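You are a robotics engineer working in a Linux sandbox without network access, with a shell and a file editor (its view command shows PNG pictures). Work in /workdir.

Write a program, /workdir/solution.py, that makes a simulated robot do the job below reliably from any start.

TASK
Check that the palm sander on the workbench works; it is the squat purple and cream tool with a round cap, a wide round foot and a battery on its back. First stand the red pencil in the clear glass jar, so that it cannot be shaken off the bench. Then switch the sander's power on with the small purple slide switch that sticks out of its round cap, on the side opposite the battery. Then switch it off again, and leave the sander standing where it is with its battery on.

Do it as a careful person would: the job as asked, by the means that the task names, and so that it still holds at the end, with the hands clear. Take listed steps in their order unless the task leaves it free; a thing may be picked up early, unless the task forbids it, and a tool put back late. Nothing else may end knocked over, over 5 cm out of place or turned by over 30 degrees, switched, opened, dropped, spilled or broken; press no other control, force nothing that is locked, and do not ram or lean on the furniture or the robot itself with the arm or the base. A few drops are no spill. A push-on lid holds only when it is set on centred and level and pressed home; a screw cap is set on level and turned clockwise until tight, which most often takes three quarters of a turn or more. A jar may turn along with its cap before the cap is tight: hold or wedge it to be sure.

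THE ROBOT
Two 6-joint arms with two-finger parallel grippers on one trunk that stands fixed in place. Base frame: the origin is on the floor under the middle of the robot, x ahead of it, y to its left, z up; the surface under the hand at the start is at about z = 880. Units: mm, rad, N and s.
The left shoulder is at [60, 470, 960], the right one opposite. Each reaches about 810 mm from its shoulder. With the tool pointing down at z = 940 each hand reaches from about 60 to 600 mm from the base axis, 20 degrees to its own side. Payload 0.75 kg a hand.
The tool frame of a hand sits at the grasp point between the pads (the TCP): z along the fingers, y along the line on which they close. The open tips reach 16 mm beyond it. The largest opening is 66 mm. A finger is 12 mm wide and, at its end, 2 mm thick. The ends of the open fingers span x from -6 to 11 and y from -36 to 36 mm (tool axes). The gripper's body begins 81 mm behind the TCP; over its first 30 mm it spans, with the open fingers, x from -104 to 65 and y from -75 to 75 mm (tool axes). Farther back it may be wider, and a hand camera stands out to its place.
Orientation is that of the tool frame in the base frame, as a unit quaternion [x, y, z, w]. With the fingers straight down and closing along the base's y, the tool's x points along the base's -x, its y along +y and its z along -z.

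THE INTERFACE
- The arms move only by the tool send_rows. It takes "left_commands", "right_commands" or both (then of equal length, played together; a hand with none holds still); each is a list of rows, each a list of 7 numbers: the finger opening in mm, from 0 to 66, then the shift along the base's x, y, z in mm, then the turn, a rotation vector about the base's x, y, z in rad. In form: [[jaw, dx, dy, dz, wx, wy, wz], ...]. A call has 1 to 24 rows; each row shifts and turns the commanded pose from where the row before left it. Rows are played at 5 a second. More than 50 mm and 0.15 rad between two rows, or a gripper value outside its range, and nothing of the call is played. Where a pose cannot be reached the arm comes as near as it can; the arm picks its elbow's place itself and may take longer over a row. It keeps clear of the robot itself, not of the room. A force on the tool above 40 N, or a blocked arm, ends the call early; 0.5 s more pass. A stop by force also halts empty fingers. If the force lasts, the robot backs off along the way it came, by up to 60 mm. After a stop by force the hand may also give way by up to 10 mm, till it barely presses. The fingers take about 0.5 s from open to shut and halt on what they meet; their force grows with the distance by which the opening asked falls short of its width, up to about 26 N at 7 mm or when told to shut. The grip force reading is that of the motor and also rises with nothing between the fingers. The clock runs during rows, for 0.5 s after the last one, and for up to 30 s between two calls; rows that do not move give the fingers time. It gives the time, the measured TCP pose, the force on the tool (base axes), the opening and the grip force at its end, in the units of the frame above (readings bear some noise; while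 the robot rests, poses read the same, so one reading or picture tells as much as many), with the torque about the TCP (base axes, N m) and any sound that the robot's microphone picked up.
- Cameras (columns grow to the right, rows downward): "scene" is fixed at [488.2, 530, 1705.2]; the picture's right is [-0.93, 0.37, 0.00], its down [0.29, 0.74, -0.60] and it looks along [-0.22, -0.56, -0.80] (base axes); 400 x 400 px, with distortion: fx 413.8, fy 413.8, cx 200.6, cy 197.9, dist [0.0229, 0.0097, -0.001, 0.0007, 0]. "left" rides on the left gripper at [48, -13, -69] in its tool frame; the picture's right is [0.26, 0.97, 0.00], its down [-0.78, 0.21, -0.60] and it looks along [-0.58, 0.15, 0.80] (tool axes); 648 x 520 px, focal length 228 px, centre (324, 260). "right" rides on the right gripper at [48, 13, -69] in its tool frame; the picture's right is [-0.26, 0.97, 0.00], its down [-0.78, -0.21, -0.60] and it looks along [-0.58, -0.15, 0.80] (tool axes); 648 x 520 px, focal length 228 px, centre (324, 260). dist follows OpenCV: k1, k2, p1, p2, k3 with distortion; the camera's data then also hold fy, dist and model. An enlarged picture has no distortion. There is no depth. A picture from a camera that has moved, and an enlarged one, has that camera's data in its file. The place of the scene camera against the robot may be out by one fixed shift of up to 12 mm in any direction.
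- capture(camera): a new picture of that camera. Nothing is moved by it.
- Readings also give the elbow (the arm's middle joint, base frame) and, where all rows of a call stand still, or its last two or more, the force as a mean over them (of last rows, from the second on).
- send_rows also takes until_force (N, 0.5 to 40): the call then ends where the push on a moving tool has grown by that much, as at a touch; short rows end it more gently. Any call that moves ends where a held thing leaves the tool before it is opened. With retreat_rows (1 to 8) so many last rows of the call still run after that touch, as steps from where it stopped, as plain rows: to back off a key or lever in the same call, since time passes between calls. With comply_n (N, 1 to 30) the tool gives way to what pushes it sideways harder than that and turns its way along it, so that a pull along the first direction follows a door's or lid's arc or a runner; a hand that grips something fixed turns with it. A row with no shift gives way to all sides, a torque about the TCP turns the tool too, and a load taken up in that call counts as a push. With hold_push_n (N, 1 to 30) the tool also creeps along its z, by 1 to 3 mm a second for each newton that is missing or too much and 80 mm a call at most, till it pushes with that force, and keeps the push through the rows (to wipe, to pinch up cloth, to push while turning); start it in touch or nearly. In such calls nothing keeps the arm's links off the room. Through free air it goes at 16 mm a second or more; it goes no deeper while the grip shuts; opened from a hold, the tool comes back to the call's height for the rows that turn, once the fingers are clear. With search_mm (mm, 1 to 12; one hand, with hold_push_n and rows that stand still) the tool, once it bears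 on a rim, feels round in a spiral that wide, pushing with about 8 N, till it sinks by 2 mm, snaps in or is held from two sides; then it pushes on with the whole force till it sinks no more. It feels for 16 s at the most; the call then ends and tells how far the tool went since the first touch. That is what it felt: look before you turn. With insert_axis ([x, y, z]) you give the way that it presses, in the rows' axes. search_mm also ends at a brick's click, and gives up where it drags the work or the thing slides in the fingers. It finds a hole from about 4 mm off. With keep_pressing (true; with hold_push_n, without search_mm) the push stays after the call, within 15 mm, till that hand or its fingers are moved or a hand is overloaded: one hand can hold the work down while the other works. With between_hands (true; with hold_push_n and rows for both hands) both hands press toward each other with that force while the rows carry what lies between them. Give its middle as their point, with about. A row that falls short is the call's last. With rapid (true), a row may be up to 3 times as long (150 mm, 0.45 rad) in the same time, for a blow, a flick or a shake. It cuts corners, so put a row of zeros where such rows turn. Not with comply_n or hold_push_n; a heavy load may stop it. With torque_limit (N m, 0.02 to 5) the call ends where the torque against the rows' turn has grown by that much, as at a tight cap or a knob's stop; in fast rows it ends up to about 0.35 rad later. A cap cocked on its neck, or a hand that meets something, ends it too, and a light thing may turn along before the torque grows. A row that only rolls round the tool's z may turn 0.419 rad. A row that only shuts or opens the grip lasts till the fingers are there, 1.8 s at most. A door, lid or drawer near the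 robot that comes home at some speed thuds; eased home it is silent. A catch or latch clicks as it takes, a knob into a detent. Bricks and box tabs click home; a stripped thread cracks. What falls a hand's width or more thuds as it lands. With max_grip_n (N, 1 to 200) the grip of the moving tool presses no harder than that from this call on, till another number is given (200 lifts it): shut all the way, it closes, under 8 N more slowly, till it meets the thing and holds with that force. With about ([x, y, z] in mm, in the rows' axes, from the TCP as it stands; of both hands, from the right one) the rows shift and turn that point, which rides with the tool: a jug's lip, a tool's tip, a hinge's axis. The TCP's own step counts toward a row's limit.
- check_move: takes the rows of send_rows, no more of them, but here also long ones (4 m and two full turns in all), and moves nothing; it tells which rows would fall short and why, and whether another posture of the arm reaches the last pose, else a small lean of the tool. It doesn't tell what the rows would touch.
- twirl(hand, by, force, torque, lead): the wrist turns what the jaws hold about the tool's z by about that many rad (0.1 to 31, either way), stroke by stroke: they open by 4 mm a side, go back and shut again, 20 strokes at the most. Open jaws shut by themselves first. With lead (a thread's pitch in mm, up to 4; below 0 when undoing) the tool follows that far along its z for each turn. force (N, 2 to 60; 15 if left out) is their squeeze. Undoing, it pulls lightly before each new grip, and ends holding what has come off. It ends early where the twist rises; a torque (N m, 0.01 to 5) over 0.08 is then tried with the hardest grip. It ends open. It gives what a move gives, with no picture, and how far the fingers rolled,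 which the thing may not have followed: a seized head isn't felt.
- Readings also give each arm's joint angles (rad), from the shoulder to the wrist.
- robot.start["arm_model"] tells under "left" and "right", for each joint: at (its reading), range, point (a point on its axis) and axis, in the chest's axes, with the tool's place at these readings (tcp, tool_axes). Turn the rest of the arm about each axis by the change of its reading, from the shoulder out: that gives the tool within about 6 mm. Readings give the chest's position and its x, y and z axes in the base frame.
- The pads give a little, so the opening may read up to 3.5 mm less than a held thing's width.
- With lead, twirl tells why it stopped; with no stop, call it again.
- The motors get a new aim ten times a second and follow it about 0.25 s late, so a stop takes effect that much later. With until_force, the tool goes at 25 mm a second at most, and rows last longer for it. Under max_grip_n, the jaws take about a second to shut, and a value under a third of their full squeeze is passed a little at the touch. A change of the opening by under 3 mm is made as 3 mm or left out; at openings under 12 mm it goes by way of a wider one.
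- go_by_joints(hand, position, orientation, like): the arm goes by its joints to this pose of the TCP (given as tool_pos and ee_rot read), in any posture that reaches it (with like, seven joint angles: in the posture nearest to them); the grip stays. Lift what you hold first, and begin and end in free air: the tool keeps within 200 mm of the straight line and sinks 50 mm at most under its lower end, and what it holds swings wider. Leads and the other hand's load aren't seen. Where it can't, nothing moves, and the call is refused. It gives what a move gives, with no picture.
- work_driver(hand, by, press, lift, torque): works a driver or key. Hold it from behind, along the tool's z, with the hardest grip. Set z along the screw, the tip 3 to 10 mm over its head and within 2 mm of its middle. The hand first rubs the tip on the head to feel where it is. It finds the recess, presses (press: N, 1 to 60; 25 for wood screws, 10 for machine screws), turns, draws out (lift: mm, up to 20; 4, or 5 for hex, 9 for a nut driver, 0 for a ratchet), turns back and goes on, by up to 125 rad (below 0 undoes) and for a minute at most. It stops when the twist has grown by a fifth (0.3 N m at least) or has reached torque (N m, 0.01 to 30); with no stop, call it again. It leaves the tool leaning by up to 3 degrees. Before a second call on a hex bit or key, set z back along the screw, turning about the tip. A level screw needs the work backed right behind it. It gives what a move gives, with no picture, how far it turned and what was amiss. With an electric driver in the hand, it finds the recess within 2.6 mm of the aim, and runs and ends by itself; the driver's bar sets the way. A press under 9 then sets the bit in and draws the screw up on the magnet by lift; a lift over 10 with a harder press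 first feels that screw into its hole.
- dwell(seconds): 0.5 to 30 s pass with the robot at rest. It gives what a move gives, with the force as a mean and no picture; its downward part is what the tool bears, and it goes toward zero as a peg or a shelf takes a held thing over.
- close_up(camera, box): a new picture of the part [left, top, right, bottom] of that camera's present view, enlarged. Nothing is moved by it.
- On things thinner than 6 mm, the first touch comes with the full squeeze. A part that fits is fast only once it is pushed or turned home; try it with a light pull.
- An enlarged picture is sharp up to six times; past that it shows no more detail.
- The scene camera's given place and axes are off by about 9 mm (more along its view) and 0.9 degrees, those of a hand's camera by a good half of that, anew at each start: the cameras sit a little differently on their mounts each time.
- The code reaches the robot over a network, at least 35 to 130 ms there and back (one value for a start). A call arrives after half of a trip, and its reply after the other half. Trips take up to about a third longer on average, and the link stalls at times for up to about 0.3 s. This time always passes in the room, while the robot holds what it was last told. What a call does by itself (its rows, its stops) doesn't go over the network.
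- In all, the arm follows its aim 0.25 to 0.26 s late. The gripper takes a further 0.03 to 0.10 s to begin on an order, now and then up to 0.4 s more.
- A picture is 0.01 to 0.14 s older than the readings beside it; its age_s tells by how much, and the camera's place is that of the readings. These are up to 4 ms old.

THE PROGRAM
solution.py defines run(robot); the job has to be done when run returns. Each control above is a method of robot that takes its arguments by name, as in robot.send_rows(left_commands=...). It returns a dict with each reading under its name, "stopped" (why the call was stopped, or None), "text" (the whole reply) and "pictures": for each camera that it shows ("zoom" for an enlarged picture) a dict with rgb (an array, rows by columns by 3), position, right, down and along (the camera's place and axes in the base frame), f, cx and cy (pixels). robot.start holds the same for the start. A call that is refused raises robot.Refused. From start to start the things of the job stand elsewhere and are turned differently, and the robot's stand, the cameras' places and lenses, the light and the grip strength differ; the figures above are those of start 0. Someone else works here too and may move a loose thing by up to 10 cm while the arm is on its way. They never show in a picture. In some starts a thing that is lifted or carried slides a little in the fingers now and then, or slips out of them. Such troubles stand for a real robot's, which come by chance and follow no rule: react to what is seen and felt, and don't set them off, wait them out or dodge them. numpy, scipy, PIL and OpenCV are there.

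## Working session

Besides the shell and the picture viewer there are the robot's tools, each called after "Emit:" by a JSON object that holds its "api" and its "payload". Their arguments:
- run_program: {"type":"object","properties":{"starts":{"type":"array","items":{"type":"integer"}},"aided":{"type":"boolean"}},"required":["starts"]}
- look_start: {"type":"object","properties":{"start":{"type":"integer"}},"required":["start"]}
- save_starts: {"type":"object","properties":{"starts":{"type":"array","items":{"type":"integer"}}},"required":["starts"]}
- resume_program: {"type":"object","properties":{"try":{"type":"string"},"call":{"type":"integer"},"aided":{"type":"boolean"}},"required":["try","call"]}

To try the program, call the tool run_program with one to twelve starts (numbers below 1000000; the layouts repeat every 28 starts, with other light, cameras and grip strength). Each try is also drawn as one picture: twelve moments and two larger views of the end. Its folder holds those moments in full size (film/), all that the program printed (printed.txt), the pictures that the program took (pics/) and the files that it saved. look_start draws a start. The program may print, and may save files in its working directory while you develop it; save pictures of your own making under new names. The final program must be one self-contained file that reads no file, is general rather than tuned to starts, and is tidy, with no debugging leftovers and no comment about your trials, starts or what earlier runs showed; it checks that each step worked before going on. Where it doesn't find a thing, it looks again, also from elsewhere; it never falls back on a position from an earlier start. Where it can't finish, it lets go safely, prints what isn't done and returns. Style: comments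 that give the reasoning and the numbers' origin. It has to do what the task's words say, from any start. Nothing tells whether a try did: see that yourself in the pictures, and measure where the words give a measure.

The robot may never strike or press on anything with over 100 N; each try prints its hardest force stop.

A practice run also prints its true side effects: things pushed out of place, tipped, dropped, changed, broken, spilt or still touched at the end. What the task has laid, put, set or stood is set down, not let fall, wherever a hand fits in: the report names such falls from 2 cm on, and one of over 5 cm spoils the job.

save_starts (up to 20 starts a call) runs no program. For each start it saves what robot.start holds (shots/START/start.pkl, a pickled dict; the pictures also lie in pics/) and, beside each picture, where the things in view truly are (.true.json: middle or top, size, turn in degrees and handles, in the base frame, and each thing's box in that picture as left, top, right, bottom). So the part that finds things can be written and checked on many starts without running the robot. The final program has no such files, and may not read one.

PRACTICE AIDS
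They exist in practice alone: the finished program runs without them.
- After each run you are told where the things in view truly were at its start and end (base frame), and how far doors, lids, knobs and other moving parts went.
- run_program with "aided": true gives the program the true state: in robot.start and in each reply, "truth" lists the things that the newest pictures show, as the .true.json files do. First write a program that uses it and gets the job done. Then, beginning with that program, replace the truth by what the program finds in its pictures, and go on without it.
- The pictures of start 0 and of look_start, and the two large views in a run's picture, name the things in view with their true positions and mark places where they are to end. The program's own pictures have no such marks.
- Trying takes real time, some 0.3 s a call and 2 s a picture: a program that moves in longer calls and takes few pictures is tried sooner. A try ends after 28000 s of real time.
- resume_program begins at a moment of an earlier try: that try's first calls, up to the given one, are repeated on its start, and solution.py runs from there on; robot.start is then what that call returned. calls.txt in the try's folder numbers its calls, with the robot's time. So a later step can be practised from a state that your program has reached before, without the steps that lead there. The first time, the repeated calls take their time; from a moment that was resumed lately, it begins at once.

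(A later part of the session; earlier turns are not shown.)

View /workdir/pics/scenes0.png

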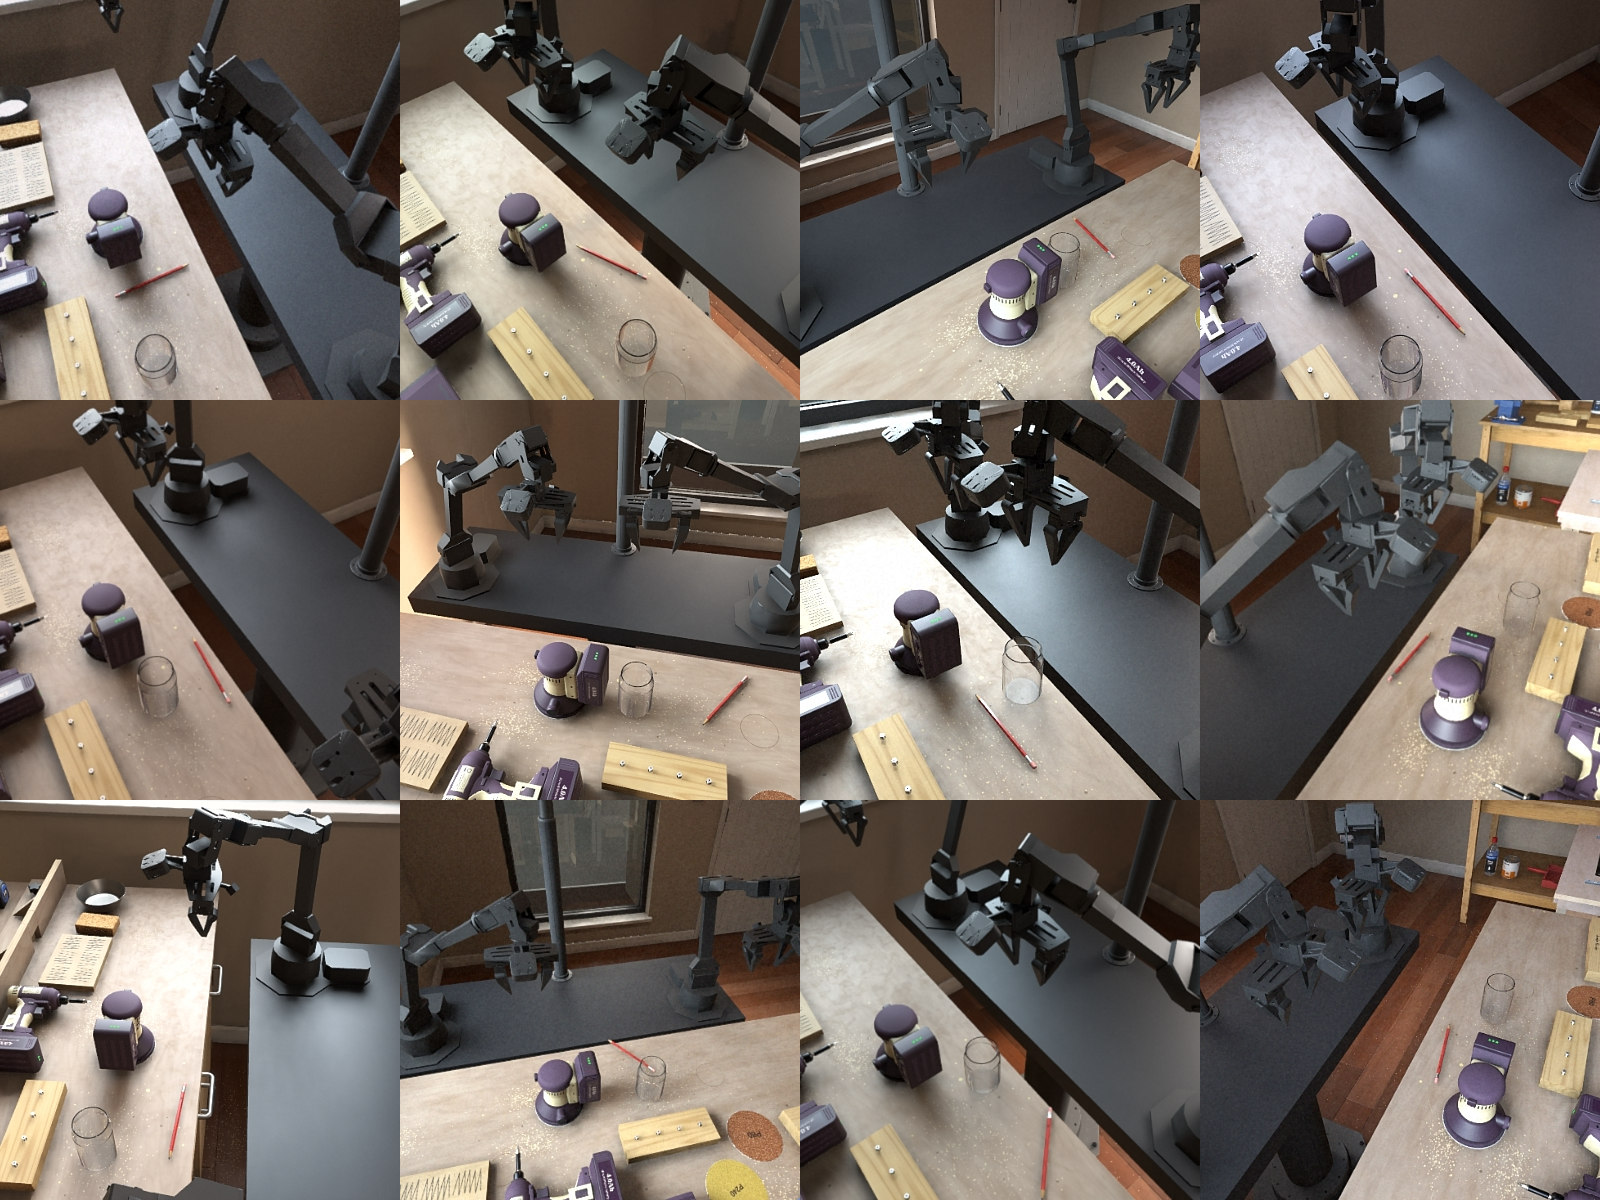

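View /workdir/pics/scenes1.png

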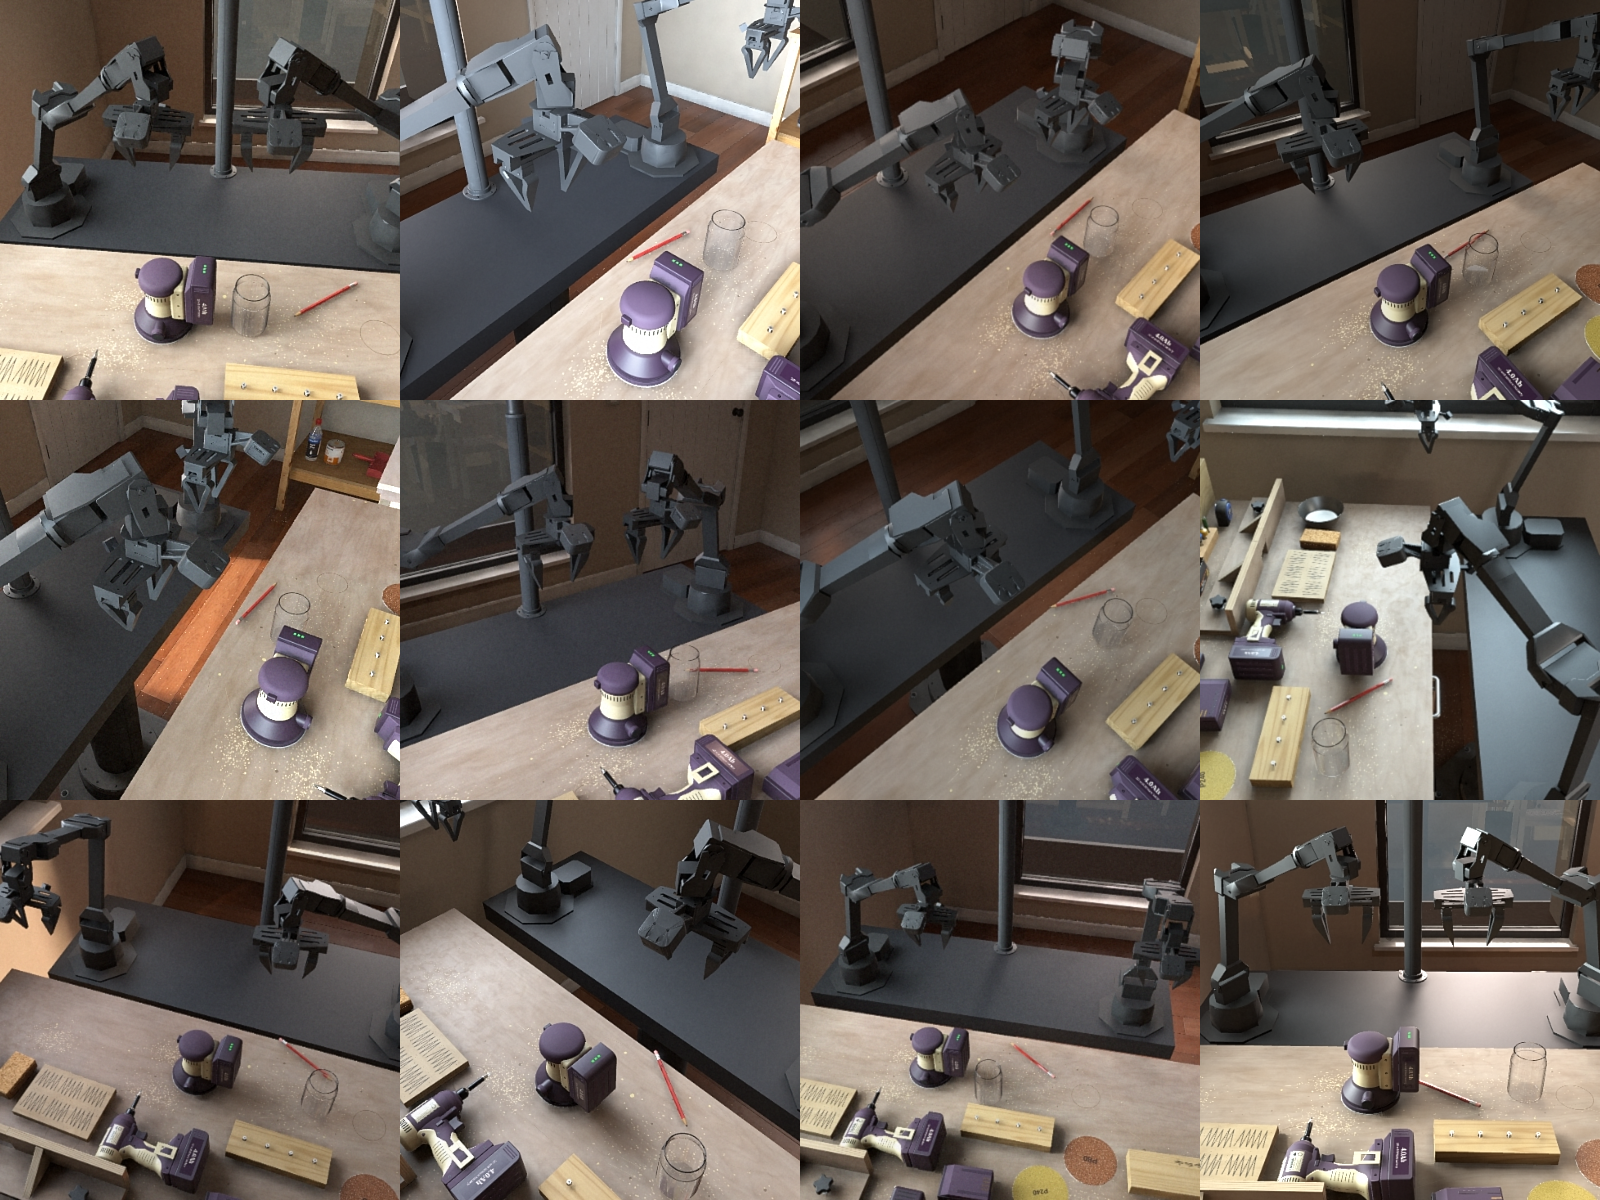

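```bash
cd /workdir; cat shots/2/pics/000_scene.true.json | python3 -m json.tool --compact | sed 's/},{/},\n{/g'; echo; cat shots/12/pics/000_scene.true.json | sed 's/}, {/},\n{/g'; python3 -c "
import pickle,numpy as np,cv2
for s in [2,7,11]:
    d=pickle.load(open(f'shots/{s}/start.pkl','rb'))
    cv2.imwrite(f'pics/r{s}.png',d['pictures']['right']['rgb'][...,::-1])
"
```

```text
{"time_s":0.0,"things":[{"name":"pencil","centre":[336.0,248.0,884.0],"size":[172.0,8.0,8.0],"yaw":168.0,"tilt":0,"foot_top_z":[880.0,888.0],"box":[272,217,315,259]},
{"name":"glass brush jar","centre":[383.0,84.0,934.0],"size":[72.0,71.0,108.0],"yaw":-15.0,"tilt":0,"foot_top_z":[880.0,988.0],"box":[247,232,280,289]},
{"name":"sander switch","centre":[395.0,-125.0,1002.0],"handles":[[395.0,-129.0,1002.0]],"moves":"slides","axis":[1.0,0.0,0.0],"now":0.0,"shut_open":[0.0,9.0],"box":[183,283,192,293]},
{"name":"four amp hour battery","centre":[400.0,-5.0,972.0],"size":[52.0,72.0,112.0],"yaw":-90.0,"tilt":0,"foot_top_z":[916.0,1028.0],"box":[218,237,262,306]},
{"name":"palm sander","centre":[402.0,-80.0,951.0],"size":[123.0,128.0,140.0],"yaw":-90.0,"tilt":0,"foot_top_z":[881.0,1022.0],"box":[177,258,238,346]},
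{"name":"medium sanding disc","centre":[400.0,-80.0,881.0],"size":[125.0,125.0,2.0],"yaw":-90.0,"tilt":180,"foot_top_z":[880.0,881.0],"box":[177,320,238,347]},
{"name":"purple driver bit","centre":[555.0,-184.0,909.0],"moves":"turns","axis":[-1.0,0.0,0.0],"pivot":[575.0,-184.0,909.0],"now":-0.0,"shut_open":[0.0,360.0],"box":[197,381,216,401]},
{"name":"coarse sanding disc","centre":[580.0,365.0,881.0],"size":[125.0,125.0,2.0],"yaw":-95.0,"tilt":0,"foot_top_z":[880.0,882.0],"box":[379,254,405,292]},
{"name":"thick pine board","centre":[590.0,590.0,897.0],"size":[280.0,90.0,34.0],"yaw":-87.0,"tilt":0,"foot_top_z":[880.0,914.0]},
{"name":"purple driver trigger","centre":[611.0,-136.0,911.0],"handles":[[603.0,-137.0,911.0]],"moves":"slides","axis":[1.0,0.0,0.0],"now":-0.0,"shut_open":[0.0,8.0]}]}

{"time_s": 0.0, "things": [{"name": "pencil", "centre": [321.0, 253.0, 884.0], "size": [172.0, 8.0, 8.0], "yaw": -54.0, "tilt": 0, "foot_top_z": [880.0, 888.0], "box": [294, 281, 358, 317]},
{"name": "glass brush jar", "centre": [395.0, 90.0, 934.0], "size": [72.0, 71.0, 108.0], "yaw": -18.0, "tilt": 0, "foot_top_z": [880.0, 988.0], "box": [231, 274, 271, 337]},
{"name": "sander switch", "centre": [396.0, -125.0, 1002.0], "handles": [[396.0, -129.0, 1002.0]], "moves": "slides", "axis": [1.0, 0.0, 0.0], "now": 0.0, "shut_open": [0.0, 9.0], "box": [134, 268, 140, 279]},
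{"name": "four amp hour battery", "centre": [400.0, -5.0, 972.0], "size": [52.0, 72.0, 112.0], "yaw": -90.0, "tilt": 0, "foot_top_z": [916.0, 1028.0], "box": [184, 256, 217, 325]},
{"name": "palm sander", "centre": [402.0, -80.0, 951.0], "size": [123.0, 128.0, 140.0], "yaw": -90.0, "tilt": 0, "foot_top_z": [881.0, 1022.0], "box": [134, 257, 193, 343]},
{"name": "medium sanding disc", "centre": [400.0, -80.0, 881.0], "size": [125.0, 125.0, 2.0], "yaw": -90.0, "tilt": 180, "foot_top_z": [880.0, 881.0], "box": [134, 319, 194, 344]},
{"name": "third cleat screw", "centre": [542.0, 134.0, 909.0], "moves": "slides", "axis": [0.0, 0.0, 1.0], "now": 8.0, "shut_open": [0.0, 8.0], "box": [273, 386, 278, 392]},
{"name": "fourth cleat screw", "centre": [542.0, 82.0, 909.0], "moves": "slides", "axis": [0.0, 0.0, 1.0], "now": 8.0, "shut_open": [0.0, 8.0], "box": [242, 382, 247, 389]},
{"name": "second cleat screw", "centre": [542.0, 186.0, 909.0], "moves": "slides", "axis": [0.0, 0.0, 1.0], "now": 8.0, "shut_open": [0.0, 8.0], "box": [305, 389, 310, 396]},
{"name": "purple driver bit", "centre": [555.0, -184.0, 909.0], "moves": "turns", "axis": [-1.0, 0.0, 0.0], "pivot": [575.0, -184.0, 909.0], "now": -0.0, "shut_open": [0.0, 360.0], "box": [78, 349, 98, 388]},
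{"name": "pine cleat", "centre": [542.0, 160.0, 894.0], "size": [220.0, 80.0, 28.0], "yaw": -90.0, "tilt": 0, "foot_top_z": [880.0, 908.0], "box": [224, 362, 360, 402]},
{"name": "first cleat screw", "centre": [542.0, 238.0, 909.0], "moves": "slides", "axis": [0.0, 0.0, 1.0], "now": 8.0, "shut_open": [0.0, 8.0], "box": [337, 393, 343, 399]},
{"name": "purple driver trigger", "centre": [611.0, -136.0, 911.0], "handles": [[603.0, -137.0, 911.0]], "moves": "slides", "axis": [1.0, 0.0, 0.0], "now": -0.0, "shut_open": [0.0, 8.0]},
{"name": "four amp hour battery", "centre": [629.0, -12.0, 917.0], "size": [52.0, 72.0, 112.0], "yaw": -90.0, "tilt": 90, "foot_top_z": [880.0, 954.0], "box": [165, 385, 200, 401]},
{"name": "impact driver", "centre": [636.0, -126.0, 915.0], "size": [174.0, 73.0, 120.0], "yaw": -90.0, "tilt": 90, "foot_top_z": [875.0, 956.0], "box": [61, 385, 165, 402]}]}
```

```bash
mkdir -p /workdir/dev && cd /workdir/dev && cat > base.py <<'E'
import numpy as np, cv2, pickle, time
from scipy.spatial.transform import Rotation as Rot
np.set_printoptions(precision=2, suppress=True, linewidth=200)
DOWN = np.array([[-1.,0,0],[0,1,0],[0,0,-1]])
def rot(v): return Rot.from_rotvec(np.asarray(v,float)).as_matrix()
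def rx(d): return rot([np.radians(d),0,0])
def ry(d): return rot([0,np.radians(d),0])
def rz(d): return rot([0,0,np.radians(d)])
LOG=[]
class Arm:
    def __init__(s, robot, side):
        s.robot=robot; s.side=side; s.read(robot.start); s.cp=s.p.copy(); s.cR=s.R.copy(); s.jaw=66
    def read(s,r):
        s.last=r
        s.p=np.array(r[s.side+'_tool_pos'],float); s.R=Rot.from_quat(r[s.side+'_ee_rot']).as_matrix()
        s.f=np.array(r[s.side+'_ft_force']); s.q=np.array(r[s.side+'_joint angles']); s.open=r[s.side+'_opening']
    def rows(s,rows,**kw):
        r=s.robot.send_rows(**{s.side+'_commands':[list(map(float,x)) for x in rows]},**kw)
        for x in rows:
            s.cp=s.cp+np.array(x[1:4]); s.cR=rot(x[4:7])@s.cR; s.jaw=x[0]
        s.read(r); return r
    def move(s,p,R=None,jaw=None,step=40,astep=0.12,**kw):
        R=s.cR if R is None else R; jaw=s.jaw if jaw is None else jaw
        d=np.array(p,float)-s.cp; w=Rot.from_matrix(R@s.cR.T).as_rotvec()
        n=int(max(1,np.ceil(np.linalg.norm(d)/step),np.ceil(np.linalg.norm(w)/astep)))
        rows=[[jaw,*(d/n),*(w/n)]]*n
        for i in range(0,n,24): r=s.rows(rows[i:i+24],**kw)
        s.show()
        return r
    def show(s,tag=''):
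        print(tag,s.side,'t',s.last['time_s'],'cmd',s.cp,'read',s.p,'err',s.p-s.cp,'rerr',np.degrees(Rot.from_matrix(s.R@s.cR.T).as_rotvec()),'F',s.f,'open',s.open,'stop',s.last['stopped'])
def things(r):
    t=r.get('truth')
    return t
def snap(robot,cam,tag,box=None):
    r=robot.capture(camera=cam) if box is None else robot.close_up(camera=cam,box=box)
    LOG.append((tag,cam,r)); return r
def dump():
    pickle.dump(LOG,open('log.pkl','wb'))
E
cat > e1.py <<'E'
def run(robot):
    print([k for k in robot.start]); print(robot.start.get('truth'))
    L=Arm(robot,'left'); R=Arm(robot,'right')
    LOG.append(('start',None,robot.start))
    tr=robot.start['truth']
    T={t['name']:t for t in (tr['things'] if isinstance(tr,dict) else tr)}
    c=np.array(T['medium sanding disc']['centre'])
    r=snap(robot,'scene','scenezoom',[150,220,290,360]); print(r['text']); print(r.keys(), r['pictures'].keys(), {k:(v if k!='rgb' else v.shape) for k,v in r['pictures']['zoom'].items()})
    for i in range(3):
        r=R.rows([[66,0,0,0,0,0,0]]); R.show('zero')
    print(r['text']); print(r['pictures'].keys())
    R.move([c[0]-60,c[1]-100,1150],DOWN); snap(robot,'right','a')
    for i in range(2):
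        r=R.rows([[66,0,0,0,0,0,0]]); R.show('zero')
    R.move([c[0]-20,c[1]-130,1090],rz(90)@DOWN); snap(robot,'right','b')
    R.move([c[0],c[1]-110,1040],rz(90)@DOWN); snap(robot,'right','c')
    R.move([c[0],c[1]-85,1025],rz(90)@DOWN); snap(robot,'right','d')
    snap(robot,'right','dz',[220,140,420,340])
    R.move([c[0],c[1]-110,1010],rx(45)@rz(90)@DOWN); snap(robot,'right','e')
    R.move([c[0],c[1]-80,1010],rx(45)@rz(90)@DOWN); snap(robot,'right','f')
    R.move([c[0],c[1]-80,1010],jaw=20); snap(robot,'right','g')
    R.move([c[0],c[1]-80,1010],jaw=0); r=snap(robot,'right','h'); print(r['text']); print(r['truth'])
    snap(robot,'scene','scene2')
    dump()
E
cat base.py e1.py > ../solution.py
```

```text
(no output)
```

Emit:
{"api": "run_program", "payload": {"starts": [2], "aided": true}}

```text
start 2: the program ran to its end; ended at 16 s after 24 calls; force stops 0; side effects: none; picture: runs/004_start2/film.png
truly, at the start (base frame, mm): pencil middle [336.0, 248.0, 884.0], turned 168.0 degrees; glass brush jar middle [383.0, 84.0, 934.0], turned -15.0 degrees; sander switch middle [395.0, -125.0, 1002.0], slid to 0.0 (shut 0.0, open 9.0); four amp hour battery middle [400.0, -5.0, 972.0], turned -90.0 degrees; palm sander middle [402.0, -80.0, 951.0], turned -90.0 degrees; medium sanding disc middle [400.0, -80.0, 881.0], turned -90.0 degrees; purple driver bit middle [555.0, -184.0, 909.0], turned to -0.0 degrees (shut 0.0, open 360.0); coarse sanding disc middle [580.0, 365.0, 881.0], turned -95.0 degrees; thick pine board middle [590.0, 590.0, 897.0], turned -87.0 degrees; purple driver trigger middle [611.0, -136.0, 911.0], slid to -0.0 (shut 0.0, open 8.0)
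truly, at the end (base frame, mm): pencil middle [336.0, 248.0, 884.0], turned 168.0 degrees; glass brush jar middle [383.0, 84.0, 934.0], turned -15.0 degrees; sander switch middle [395.0, -125.0, 1002.0], slid to 0.0 (shut 0.0, open 9.0); palm sander middle [402.0, -80.0, 951.0], turned -90.0 degrees; medium sanding disc middle [400.0, -80.0, 881.0], turned -90.0 degrees; four amp hour battery middle [400.0, -5.0, 972.0], turned -90.0 degrees; purple driver bit middle [555.0, -184.0, 909.0], turned to -0.0 degrees (shut 0.0, open 360.0); purple driver trigger middle [611.0, -136.0, 911.0], slid to -0.0 (shut 0.0, open 8.0); impact driver middle [636.0, -126.0, 915.0], turned -90.0 degrees; four amp hour battery middle [629.0, -12.0, 917.0], turned -90.0 degrees; pine cleat middle [542.0, 160.0, 894.0], turned -90.0 degrees; coarse sanding disc middle [580.0, 365.0, 881.0], turned -95.0 degrees; thick pine board middle [590.0, 590.0, 897.0], turned -87.0 degrees; five amp hour battery middle [713.0, 99.0, 906.0], turned 93.0 degrees
truly, parts that move: sander switch slides from 0 (shut) to 9 (open) mm: 0 at the start, 0 to 0 on the way, 0 at the end; purple driver bit turns from 0 (shut) to 360 (open) degrees: -0 at the start, -0 to -0 on the way, -0 at the end; purple driver trigger slides from 0 (shut) to 8 (open) mm: -0 at the start, -0 to -0 on the way, -0 at the end; middle workbench drawer slides from 0 (shut) to 380 (open) mm: 0 at the start, 0 to 0 on the way, 0 at the end; purple driver direction switch slides from -4 (shut) to 4 (open) mm: -4 at the start, -4 to -4 on the way, -4 at the end; right workbench drawer slides from 0 (shut) to 380 (open) mm: 0 at the start, 0 to 0 on the way, 0 at the end
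5] open 66.0 stop None
 right t 14.9 cmd [ 400. -160. 1010.] read [ 396.3 -165.2 1011.3] err [-3.7 -5.2  1.3] rerr [0.05 1.32 0.63] F [-11.9  -7.5  -0.9] open 20.1 stop None
 right t 15.9 cmd [ 400. -160. 1010.] read [ 396.6 -164.9 1011. ] err [-3.4 -4.9  1. ] rerr [0.08 1.29 0.71] F [-13.3  -5.6  -1.7] open 0.0 stop None
taken
[{'name': 'pencil', 'centre': [336.0, 248.0, 884.0], 'size': [172.0, 8.0, 8.0], 'yaw': 168.0, 'tilt': 0, 'foot_top_z': [880.0, 888.0]}, {'name': 'glass brush jar', 'centre': [383.0, 84.0, 934.0], 'size': [72.0, 71.0, 108.0], 'yaw': -15.0, 'tilt': 0, 'foot_top_z': [880.0, 988.0]}, {'name': 'sander switch', 'centre': [395.0, -125.0, 1002.0], 'handles': [[395.0, -129.0, 1002.0]], 'moves': 'slides', 'axis': [1.0, 0.0, 0.0], 'now': 0.0, 'shut_open': [0.0, 9.0]}, {'name': 'palm sander', 'centre': [402.0, -80.0, 951.0], 'size': [123.0, 128.0, 140.0], 'yaw': -90.0, 'tilt': 0, 'foot_top_z': [881.0, 1022.0]}, {'name': 'medium sanding disc', 'centre': [400.0, -80.0, 881.0], 'size': [125.0, 125.0, 2.0], 'yaw': -90.0, 'tilt': 180, 'foot_top_z': [880.0, 881.0]}, {'name': 'four amp hour battery', 'centre': [400.0, -5.0, 972.0], 'size': [52.0, 72.0, 112.0], 'yaw': -90.0, 'tilt': 0, 'foot_top_z': [916.0, 1028.0]}, {'name': 'purple driver bit', 'centre': [555.0, -184.0, 909.0], 'moves': 'turns', 'axis': [-1.0, 0.0, 0.0], 'pivot': [575.0, -184.0, 909.0], 'now': -0.0, 'shut_open': [0.0, 360.0]}, {'name': 'purple driver trigger', 'centre': [611.0, -136.0, 911.0], 'handles': [[603.0, -137.0, 911.0]], 'moves': 'slides', 'axis': [1.0, 0.0, 0.0], 'now': -0.0, 'shut_open': [0.0, 8.0]}, {'name': 'impact driver', 'centre': [636.0, -126.0, 915.0], 'size': [174.0, 73.0, 120.0], 'yaw': -90.0, 'tilt': 90, 'foot_top_z': [875.0, 956.0]}, {'name': 'four amp hour battery', 'centre':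 [629.0, -12.0, 917.0], 'size': [52.0, 72.0, 112.0], 'yaw': -90.0, 'tilt': 90, 'foot_top_z': [880.0, 954.0]}, {'name': 'pine cleat', 'centre': [542.0, 160.0, 894.0], 'size': [220.0, 80.0, 28.0], 'yaw': -90.0, 'tilt': 0, 'foot_top_z': [880.0, 908.0]}, {'name': 'coarse sanding disc', 'centre': [580.0, 365.0, 881.0], 'size': [125.0, 125.0, 2.0], 'yaw': -95.0, 'tilt': 0, 'foot_top_z': [880.0, 882.0]}, {'name': 'thick pine board', 'centre': [590.0, 590.0, 897.0], 'size': [280.0, 90.0, 34.0], 'yaw': -87.0, 'tilt': 0, 'foot_top_z': [880.0, 914.0]}, {'name': 'five amp hour battery', 'centre': [713.0, 99.0, 906.0], 'size': [52.0, 72.0, 112.0], 'yaw': 93.0, 'tilt': 90, 'foot_top_z': [880.0, 932.0]}]
```

```bash
cd /workdir/runs/004_start2; ls . pics film; cut -c1-400 printed.txt; cat calls.txt | cut -c1-200
```

```text
.:
calls.txt
film
film.png
log.pkl
pics
printed.txt
solution.py

film:
00_0s.png
01_0s.png
02_5s.png
03_5s.png
04_11s.png
05_11s.png
06_16s.png
07_16s.png
08_16s.png
09_16s.png
10_16s.png
11_16s.png

pics:
000_left.json
000_left.png
000_right.json
000_right.png
000_scene.json
000_scene.png
001_zoom.json
001_zoom.png
006_right.json
006_right.png
011_right.json
011_right.png
013_right.json
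013_right.png
016_right.json
016_right.png
017_zoom.json
017_zoom.png
019_right.json
019_right.png
021_right.json
021_right.png
023_right.json
023_right.png
026_right.json
026_right.png
027_scene.json
027_scene.png
['stopped', 'text', 'time_s', 'left_tool_pos', 'left_ee_rot', 'left_ft_force', 'left_moment', 'left_opening', 'left_finger_force', 'left_joint angles', 'left_elbow', 'right_tool_pos', 'right_ee_rot', 'right_ft_force', 'right_moment', 'right_opening', 'right_finger_force', 'right_joint angles', 'right_elbow', 'chest position', 'chest axes', 'truth', 'pictures', 'arm_model']
[{'name': 'pencil', 'centre': [336.0, 248.0, 884.0], 'size': [172.0, 8.0, 8.0], 'yaw': 168.0, 'tilt': 0, 'foot_top_z': [880.0, 888.0]}, {'name': 'glass brush jar', 'centre': [383.0, 84.0, 934.0], 'size': [72.0, 71.0, 108.0], 'yaw': -15.0, 'tilt': 0, 'foot_top_z': [880.0, 988.0]}, {'name': 'sander switch', 'centre': [395.0, -125.0, 1002.0], 'handles': [[395.0, -129.0, 1002.0]], 'moves': 'slides', '
2.86 times; it has an f, cx and cy of its own
dict_keys(['stopped', 'text', '2.86 times; it has an f, cx and cy of its own', 'truth', 'pictures']) dict_keys(['zoom']) {'position': array([ 773. , -386.5, 1535.1]), 'right': array([0.6, 0.8, 0. ]), 'down': array([ 0.47, -0.36, -0.81]), 'along': array([-0.64,  0.49, -0.59]), 'f': 1081.4, 'cx': 144.6, 'cy': -62.8, 'age_s': 0.098, 'rgb': (400, 400, 3)}
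zero right t 0.9 cmd [ 266.  -116.2 1174.7] read [ 265.7 -116.7 1174.9] err [-0.3 -0.5  0.2] rerr [-0.23  0.11 -0.  ] F [ -7.3 -14.  -15.3] open 66.0 stop None
zero right t 1.7 cmd [ 266.  -116.2 1174.7] read [ 265.7 -116.7 1175. ] err [-0.3 -0.5  0.3] rerr [-0.23  0.11 -0.  ] F [-4.8 -9.1 -8.5] open 66.0 stop None
zero right t 2.5 cmd [ 266.  -116.2 1174.7] read [ 265.7 -116.6 1175.1] err [-0.3 -0.4  0.4] rerr [-0.11  0.11 -0.  ] F [-2.9 -7.1 -6.5] open 66.0 stop None
time_s: 2.5
left_tool_pos: [300.4, 470.4, 1172.6]
left_ee_rot: [0.0, 1.0, 0.0, -0.003]
left_ft_force: [0.6, 1.0, 1.4]
left_mean force: [1.19, 0.89, 1.52]
left_moment: [-0.06, 0.03, -0.1]
left_opening: 66.0
left_finger_force: 0.1
left_joint angles: [-0.002, -0.319, 0.0, 1.52, 0.0, 1.948, -0.003]
left_elbow: [22.0, 470.0, 1264.0]
right_tool_pos: [265.7, -116.6, 1175.1]
right_ee_rot: [0.0, 1.0, -0.005, -0.003]
right_ft_force: [-2.9, -7.1, -6.5]
right_mean force: [-3.93, -7.25, -7.08]
right_moment: [0.07, 0.05, 0.08]
right_opening: 66.0
right_finger_force: 0.1
right_joint angles: [1.044, 0.321, 0.0, 0.731, 0.0, 2.103, 1.042]
right_elbow: [136.0, -339.9, 1226.0]
right joints allow a turn about the tool's z of: [1.92, -4.014]
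chest position: [-0.3, 0.0, 960.0]
chest axes: [[1.0, 0.0, 0.0], [0.0, 1.0, 0.0], [0.0, 0.0, 1.0]]
dict_keys([])
 right t 3.6 cmd [ 340. -180. 1150.] read [ 344.2 -176.6 1142. ] err [ 4.2  3.4 -8. ] rerr [-1.03  1.03  0.11] F [16.5 18.2 15.1] open 66.0 stop None
zero right t 4.5 cmd [ 340. -180. 1150.] read [ 345.  -177.9 1141.8] err [ 5.   2.1 -8.2] rerr [-1.03  1.03  0.23] F [16.4 17.8 15.5] open 66.0 stop None
zero right t 5.3 cmd [ 340. -180. 1150.] read [ 345.  -178.  1141.8] err [ 5.   2.  -8.2] rerr [-1.03  1.03  0.11] F [15.  18.4 14.6] open 66.0 stop None
 right t 8.7 cmd [ 380. -210. 1090.] read [ 382.  -210.  1086.3] err [ 2.  -0.  -3.7] rerr [-0.49  2.43 -0.32] F [14.2 12.7  9. ] open 66.0 stop None
 right t 9.8 cmd [ 400. -190. 1040.] read [ 398.6 -193.6 1047.5] err [-1.4 -3.6  7.5] rerr [ 0.49  1.3  -0.16] F [ 1.5 -0.2  5.9] open 66.0 stop None
 right t 10.7 cmd [ 400. -165. 1025.] read [ 397.7 -171.4 1027.6] err [-2.3 -6.4  2.6] rerr [-0.32  1.94  0.16] F [-14.9 -13.8  -6.3] open 66.0 stop None
 right t 12.9 cmd [ 400. -190. 1010.] read [ 399.5 -191.2 1001.1] err [-0.5 -1.2 -8.9] rerr [-0.9   2.59  1.16] F [16.9  7.  -0.7] open 66.0 stop None
 right t 13.8 cmd [ 400. -160. 1010.] read [ 396.  -166.4 1011.2] err [-4.  -6.4  1.2] rerr [0.05 1.47 0.69] F [-14.4  -6.7  -2.5] open 66.0 stop None
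 right t 14.9 cmd [ 400. -160. 1010.] read [ 396.3 -165.2 1011.3] err [-3.7 -5.2  1.3] rerr [0.05 1.32 0.63] F [-11.9  -7.5  -0.9] open 20.1 stop None
 right t 15.9 cmd [ 400. -160. 1010.] read [ 396.6 -164.9 1011. ] err [-3.4 -4.9  1. ] rerr [0.08 1.29 0.71] F [-13.3  -5.6  -1.7] open 0.0 stop None
taken
[{'name': 'pencil', 'centre': [336.0, 248.0, 884.0], 'size': [172.0, 8.0, 8.0], 'yaw': 168.0, 'tilt': 0, 'foot_top_z': [880.0, 888.0]}, {'name': 'glass brush jar', 'centre': [383.0, 84.0, 934.0], 'size': [72.0, 71.0, 108.0], 'yaw': -15.0, 'tilt': 0, 'foot_top_z': [880.0, 988.0]}, {'name': 'sander switch', 'centre': [395.0, -125.0, 1002.0], 'handles': [[395.0, -129.0, 1002.0]], 'moves': 'slides', '
1 0.1 s close_up
2 0.9 s send_rows
3 1.7 s send_rows
4 2.5 s send_rows
5 3.6 s send_rows
6 3.7 s capture
7 4.5 s send_rows
8 5.3 s send_rows
9 8.7 s send_rows
10 8.7 s capture
11 9.8 s send_rows
12 9.9 s capture
13 10.7 s send_rows
14 10.8 s capture
15 10.8 s close_up
16 12.9 s send_rows
17 13.0 s capture
18 13.8 s send_rows
19 13.9 s capture
20 14.9 s send_rows
21 14.9 s capture
22 15.9 s send_rows
23 16.0 s capture
24 16.1 s capture
```

View /workdir/runs/004_start2/film.png

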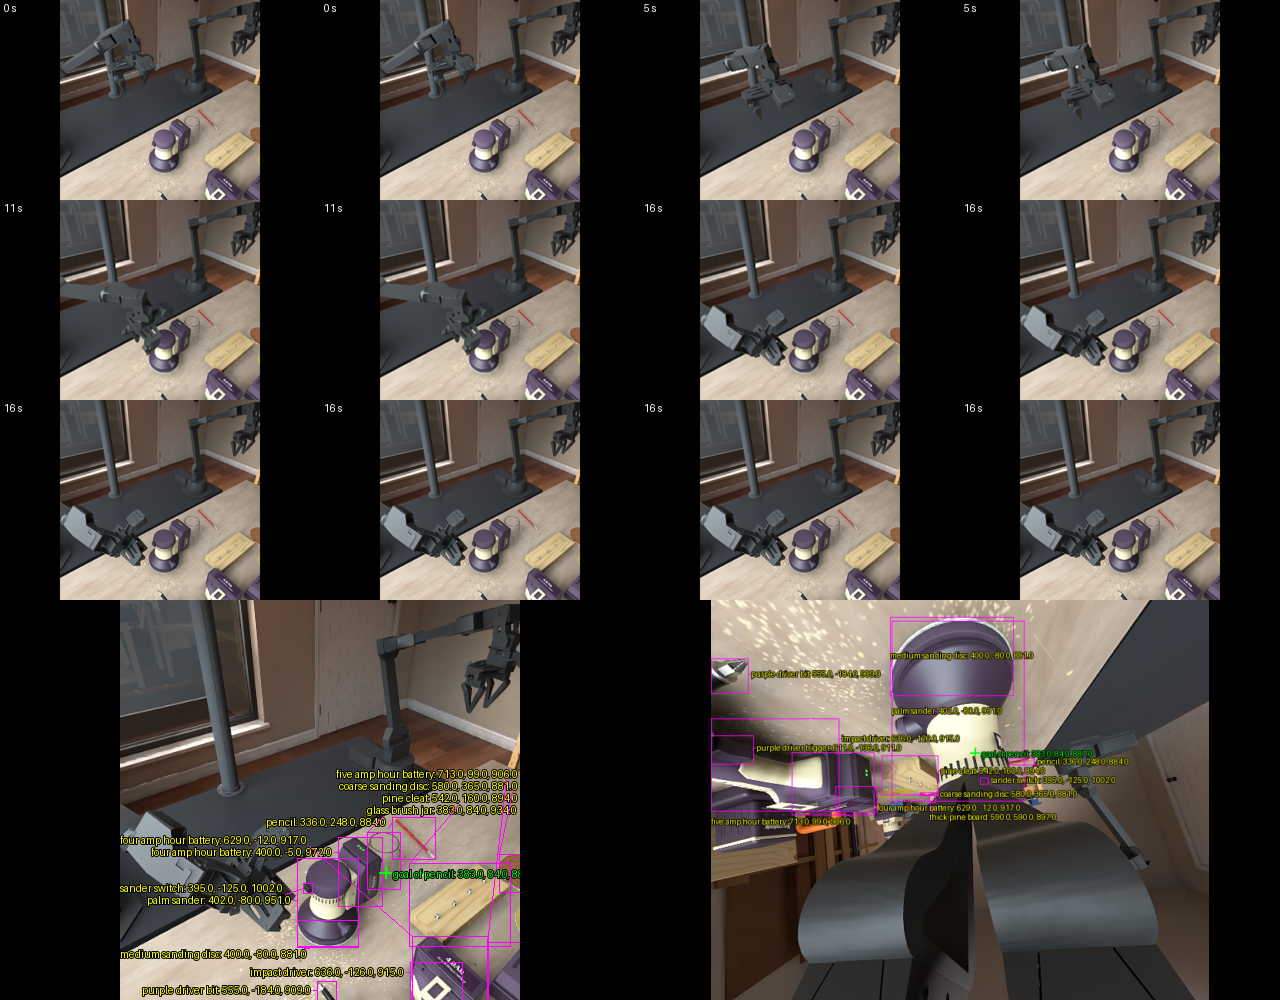

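```bash
cd /workdir/dev; cat > mont.py <<'E'
import sys,cv2,numpy as np
def mont(files,out,cols=3,w=648,h=520):
    ims=[]
    for f in files:
        im=cv2.imread(f) if isinstance(f,str) else f
        s=min(w/im.shape[1],h/im.shape[0]); im=cv2.resize(im,None,fx=s,fy=s,interpolation=cv2.INTER_AREA if s<1 else cv2.INTER_CUBIC)
        c=np.zeros((h,w,3),np.uint8); c[:im.shape[0],:im.shape[1]]=im[:h,:w]
        if isinstance(f,str): cv2.putText(c,f[-32:],(4,14),0,0.5,(0,255,255),1)
        ims.append(c)
    while len(ims)%cols: ims.append(ims[0]*0)
    cv2.imwrite(out,np.vstack([np.hstack(ims[i:i+cols]) for i in range(0,len(ims),cols)]))
if __name__=='__main__':
    cols=int(sys.argv[1]); w=int(sys.argv[2]); mont(sys.argv[3:],'/workdir/pics/m.png',cols,w,int(w*520/648))
E
cd ../runs/004_start2/pics; python3 ../../../dev/mont.py 3 648 001_zoom.png 006_right.png 011_right.png 013_right.png 016_right.png 017_zoom.png 019_right.png 021_right.png 023_right.png
```

```text
(no output)
```

View /workdir/pics/m.png

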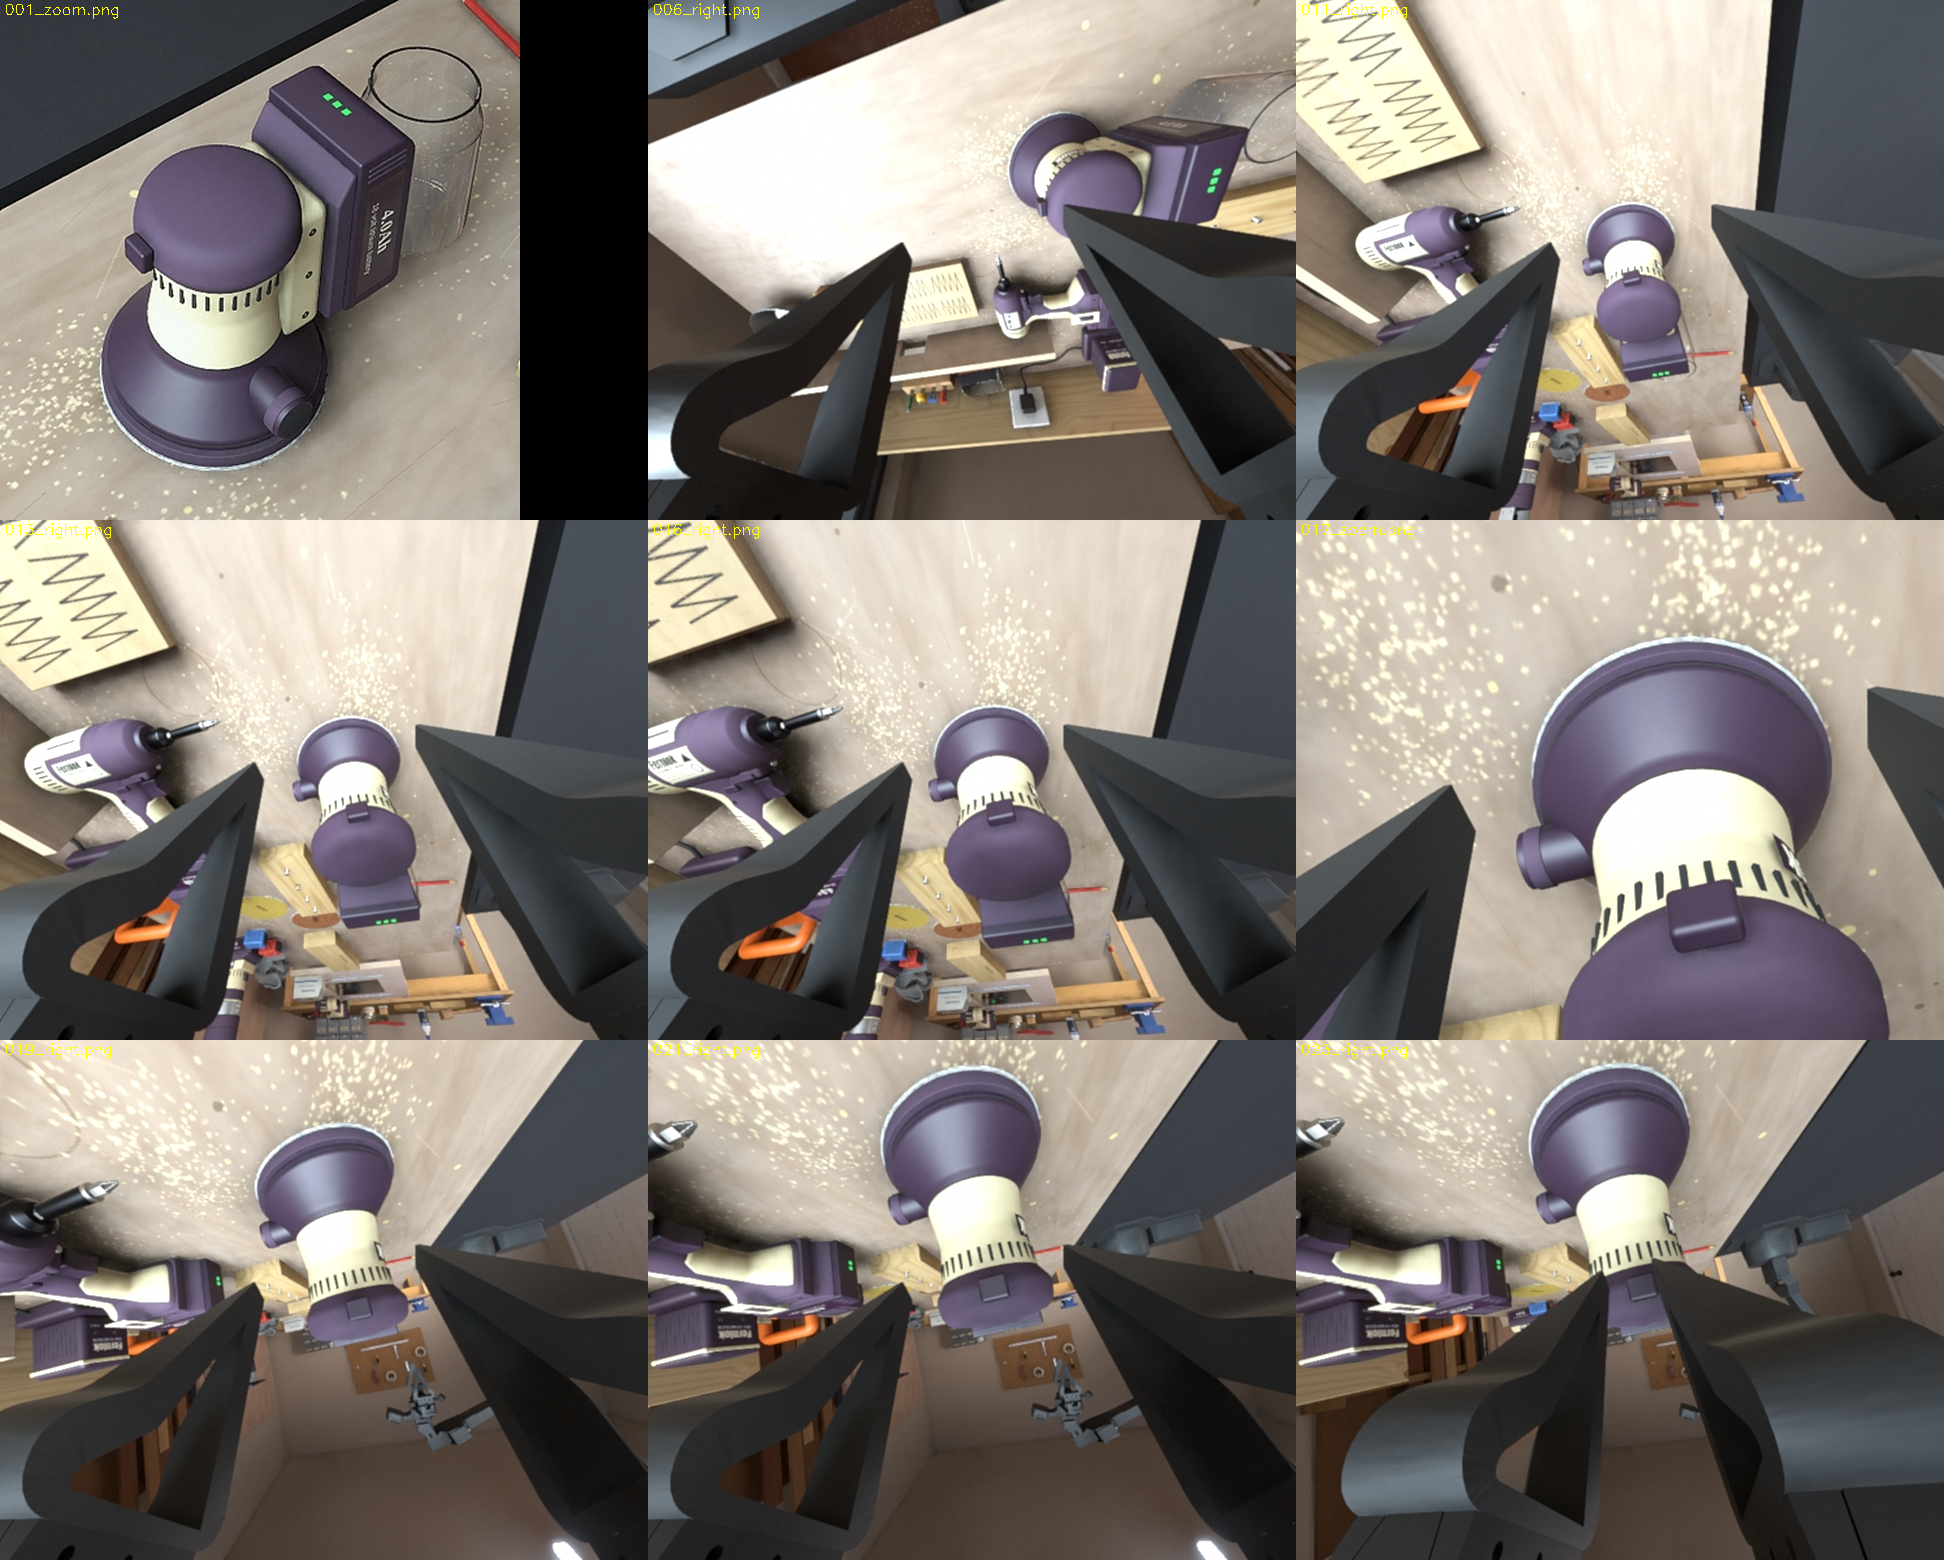

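```bash
cd /workdir/dev && cat > e2.py <<'E'
def run(robot):
    L=Arm(robot,'left'); R=Arm(robot,'right')
    LOG.append(('start',None,robot.start))
    T={t['name']:t for t in robot.start['truth']}
    c=np.array(T['medium sanding disc']['centre'])
    def lg(tag): LOG.append((tag,'move',dict(R.last,cp=R.cp.copy(),cR=R.cR.copy())))
    def zoom_at(P,half,tag):
        r=snap(robot,'right',tag); p=r['pictures']['right']; d=np.array(P)-p['position']
        u=p['cx']+p['f']*d@p['right']/(d@p['along']); v=p['cy']+p['f']*d@p['down']/(d@p['along'])
        h=half*p['f']/(d@p['along'])
        snap(robot,'right',tag+'z',[int(max(0,u-h)),int(max(0,v-h)),int(min(648,u+h)),int(min(520,v+h))])
    mid=[c[0],c[1],960]
    snap(robot,'scene','sz',[172,280,200,308])
    R.move([c[0]-20,c[1]-130,1120],rz(90)@DOWN); lg('m')
    R.move([c[0],c[1]-60,1080],rz(90)@DOWN); lg('m'); zoom_at(mid,90,'a')
    R.move([c[0],c[1]-20,1060],rz(90)@DOWN); lg('m'); zoom_at(mid,90,'b')
    R.move([c[0],c[1]-100,1060],rx(20)@rz(90)@DOWN); lg('m'); zoom_at(mid,100,'c')
    R.move([c[0],c[1]-80,1020],rx(20)@rz(90)@DOWN); lg('m'); zoom_at(mid,100,'d')
    R.move([c[0],c[1]-90,1010],rx(45)@rz(90)@DOWN); lg('m'); zoom_at(mid,100,'e')
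    R.move([c[0]-70,c[1]-70,1030],rz(-45)@rx(40)@rz(90)@DOWN); lg('m'); zoom_at(mid,100,'f')
    R.move([c[0]-100,c[1]-20,1030],rz(-80)@rx(30)@rz(90)@DOWN); lg('m'); zoom_at(mid,110,'g')
    R.move([c[0]-60,c[1]-30,1090],rz(-80)@rx(0)@rz(90)@DOWN); lg('m'); zoom_at(mid,110,'h')
    R.move([c[0],c[1]-150,1060],rx(45)@rz(90)@DOWN); lg('m')
    # small steps
    for ax in range(3):
        for sg in [1]*6+[-1]*12+[1]*6:
            d=np.zeros(3); d[ax]=3*sg
            R.rows([[66,*d,0,0,0]]); R.show('step'); lg('step')
    dump()
E
cat base.py e2.py > ../solution.py
```

```text
(no output)
```

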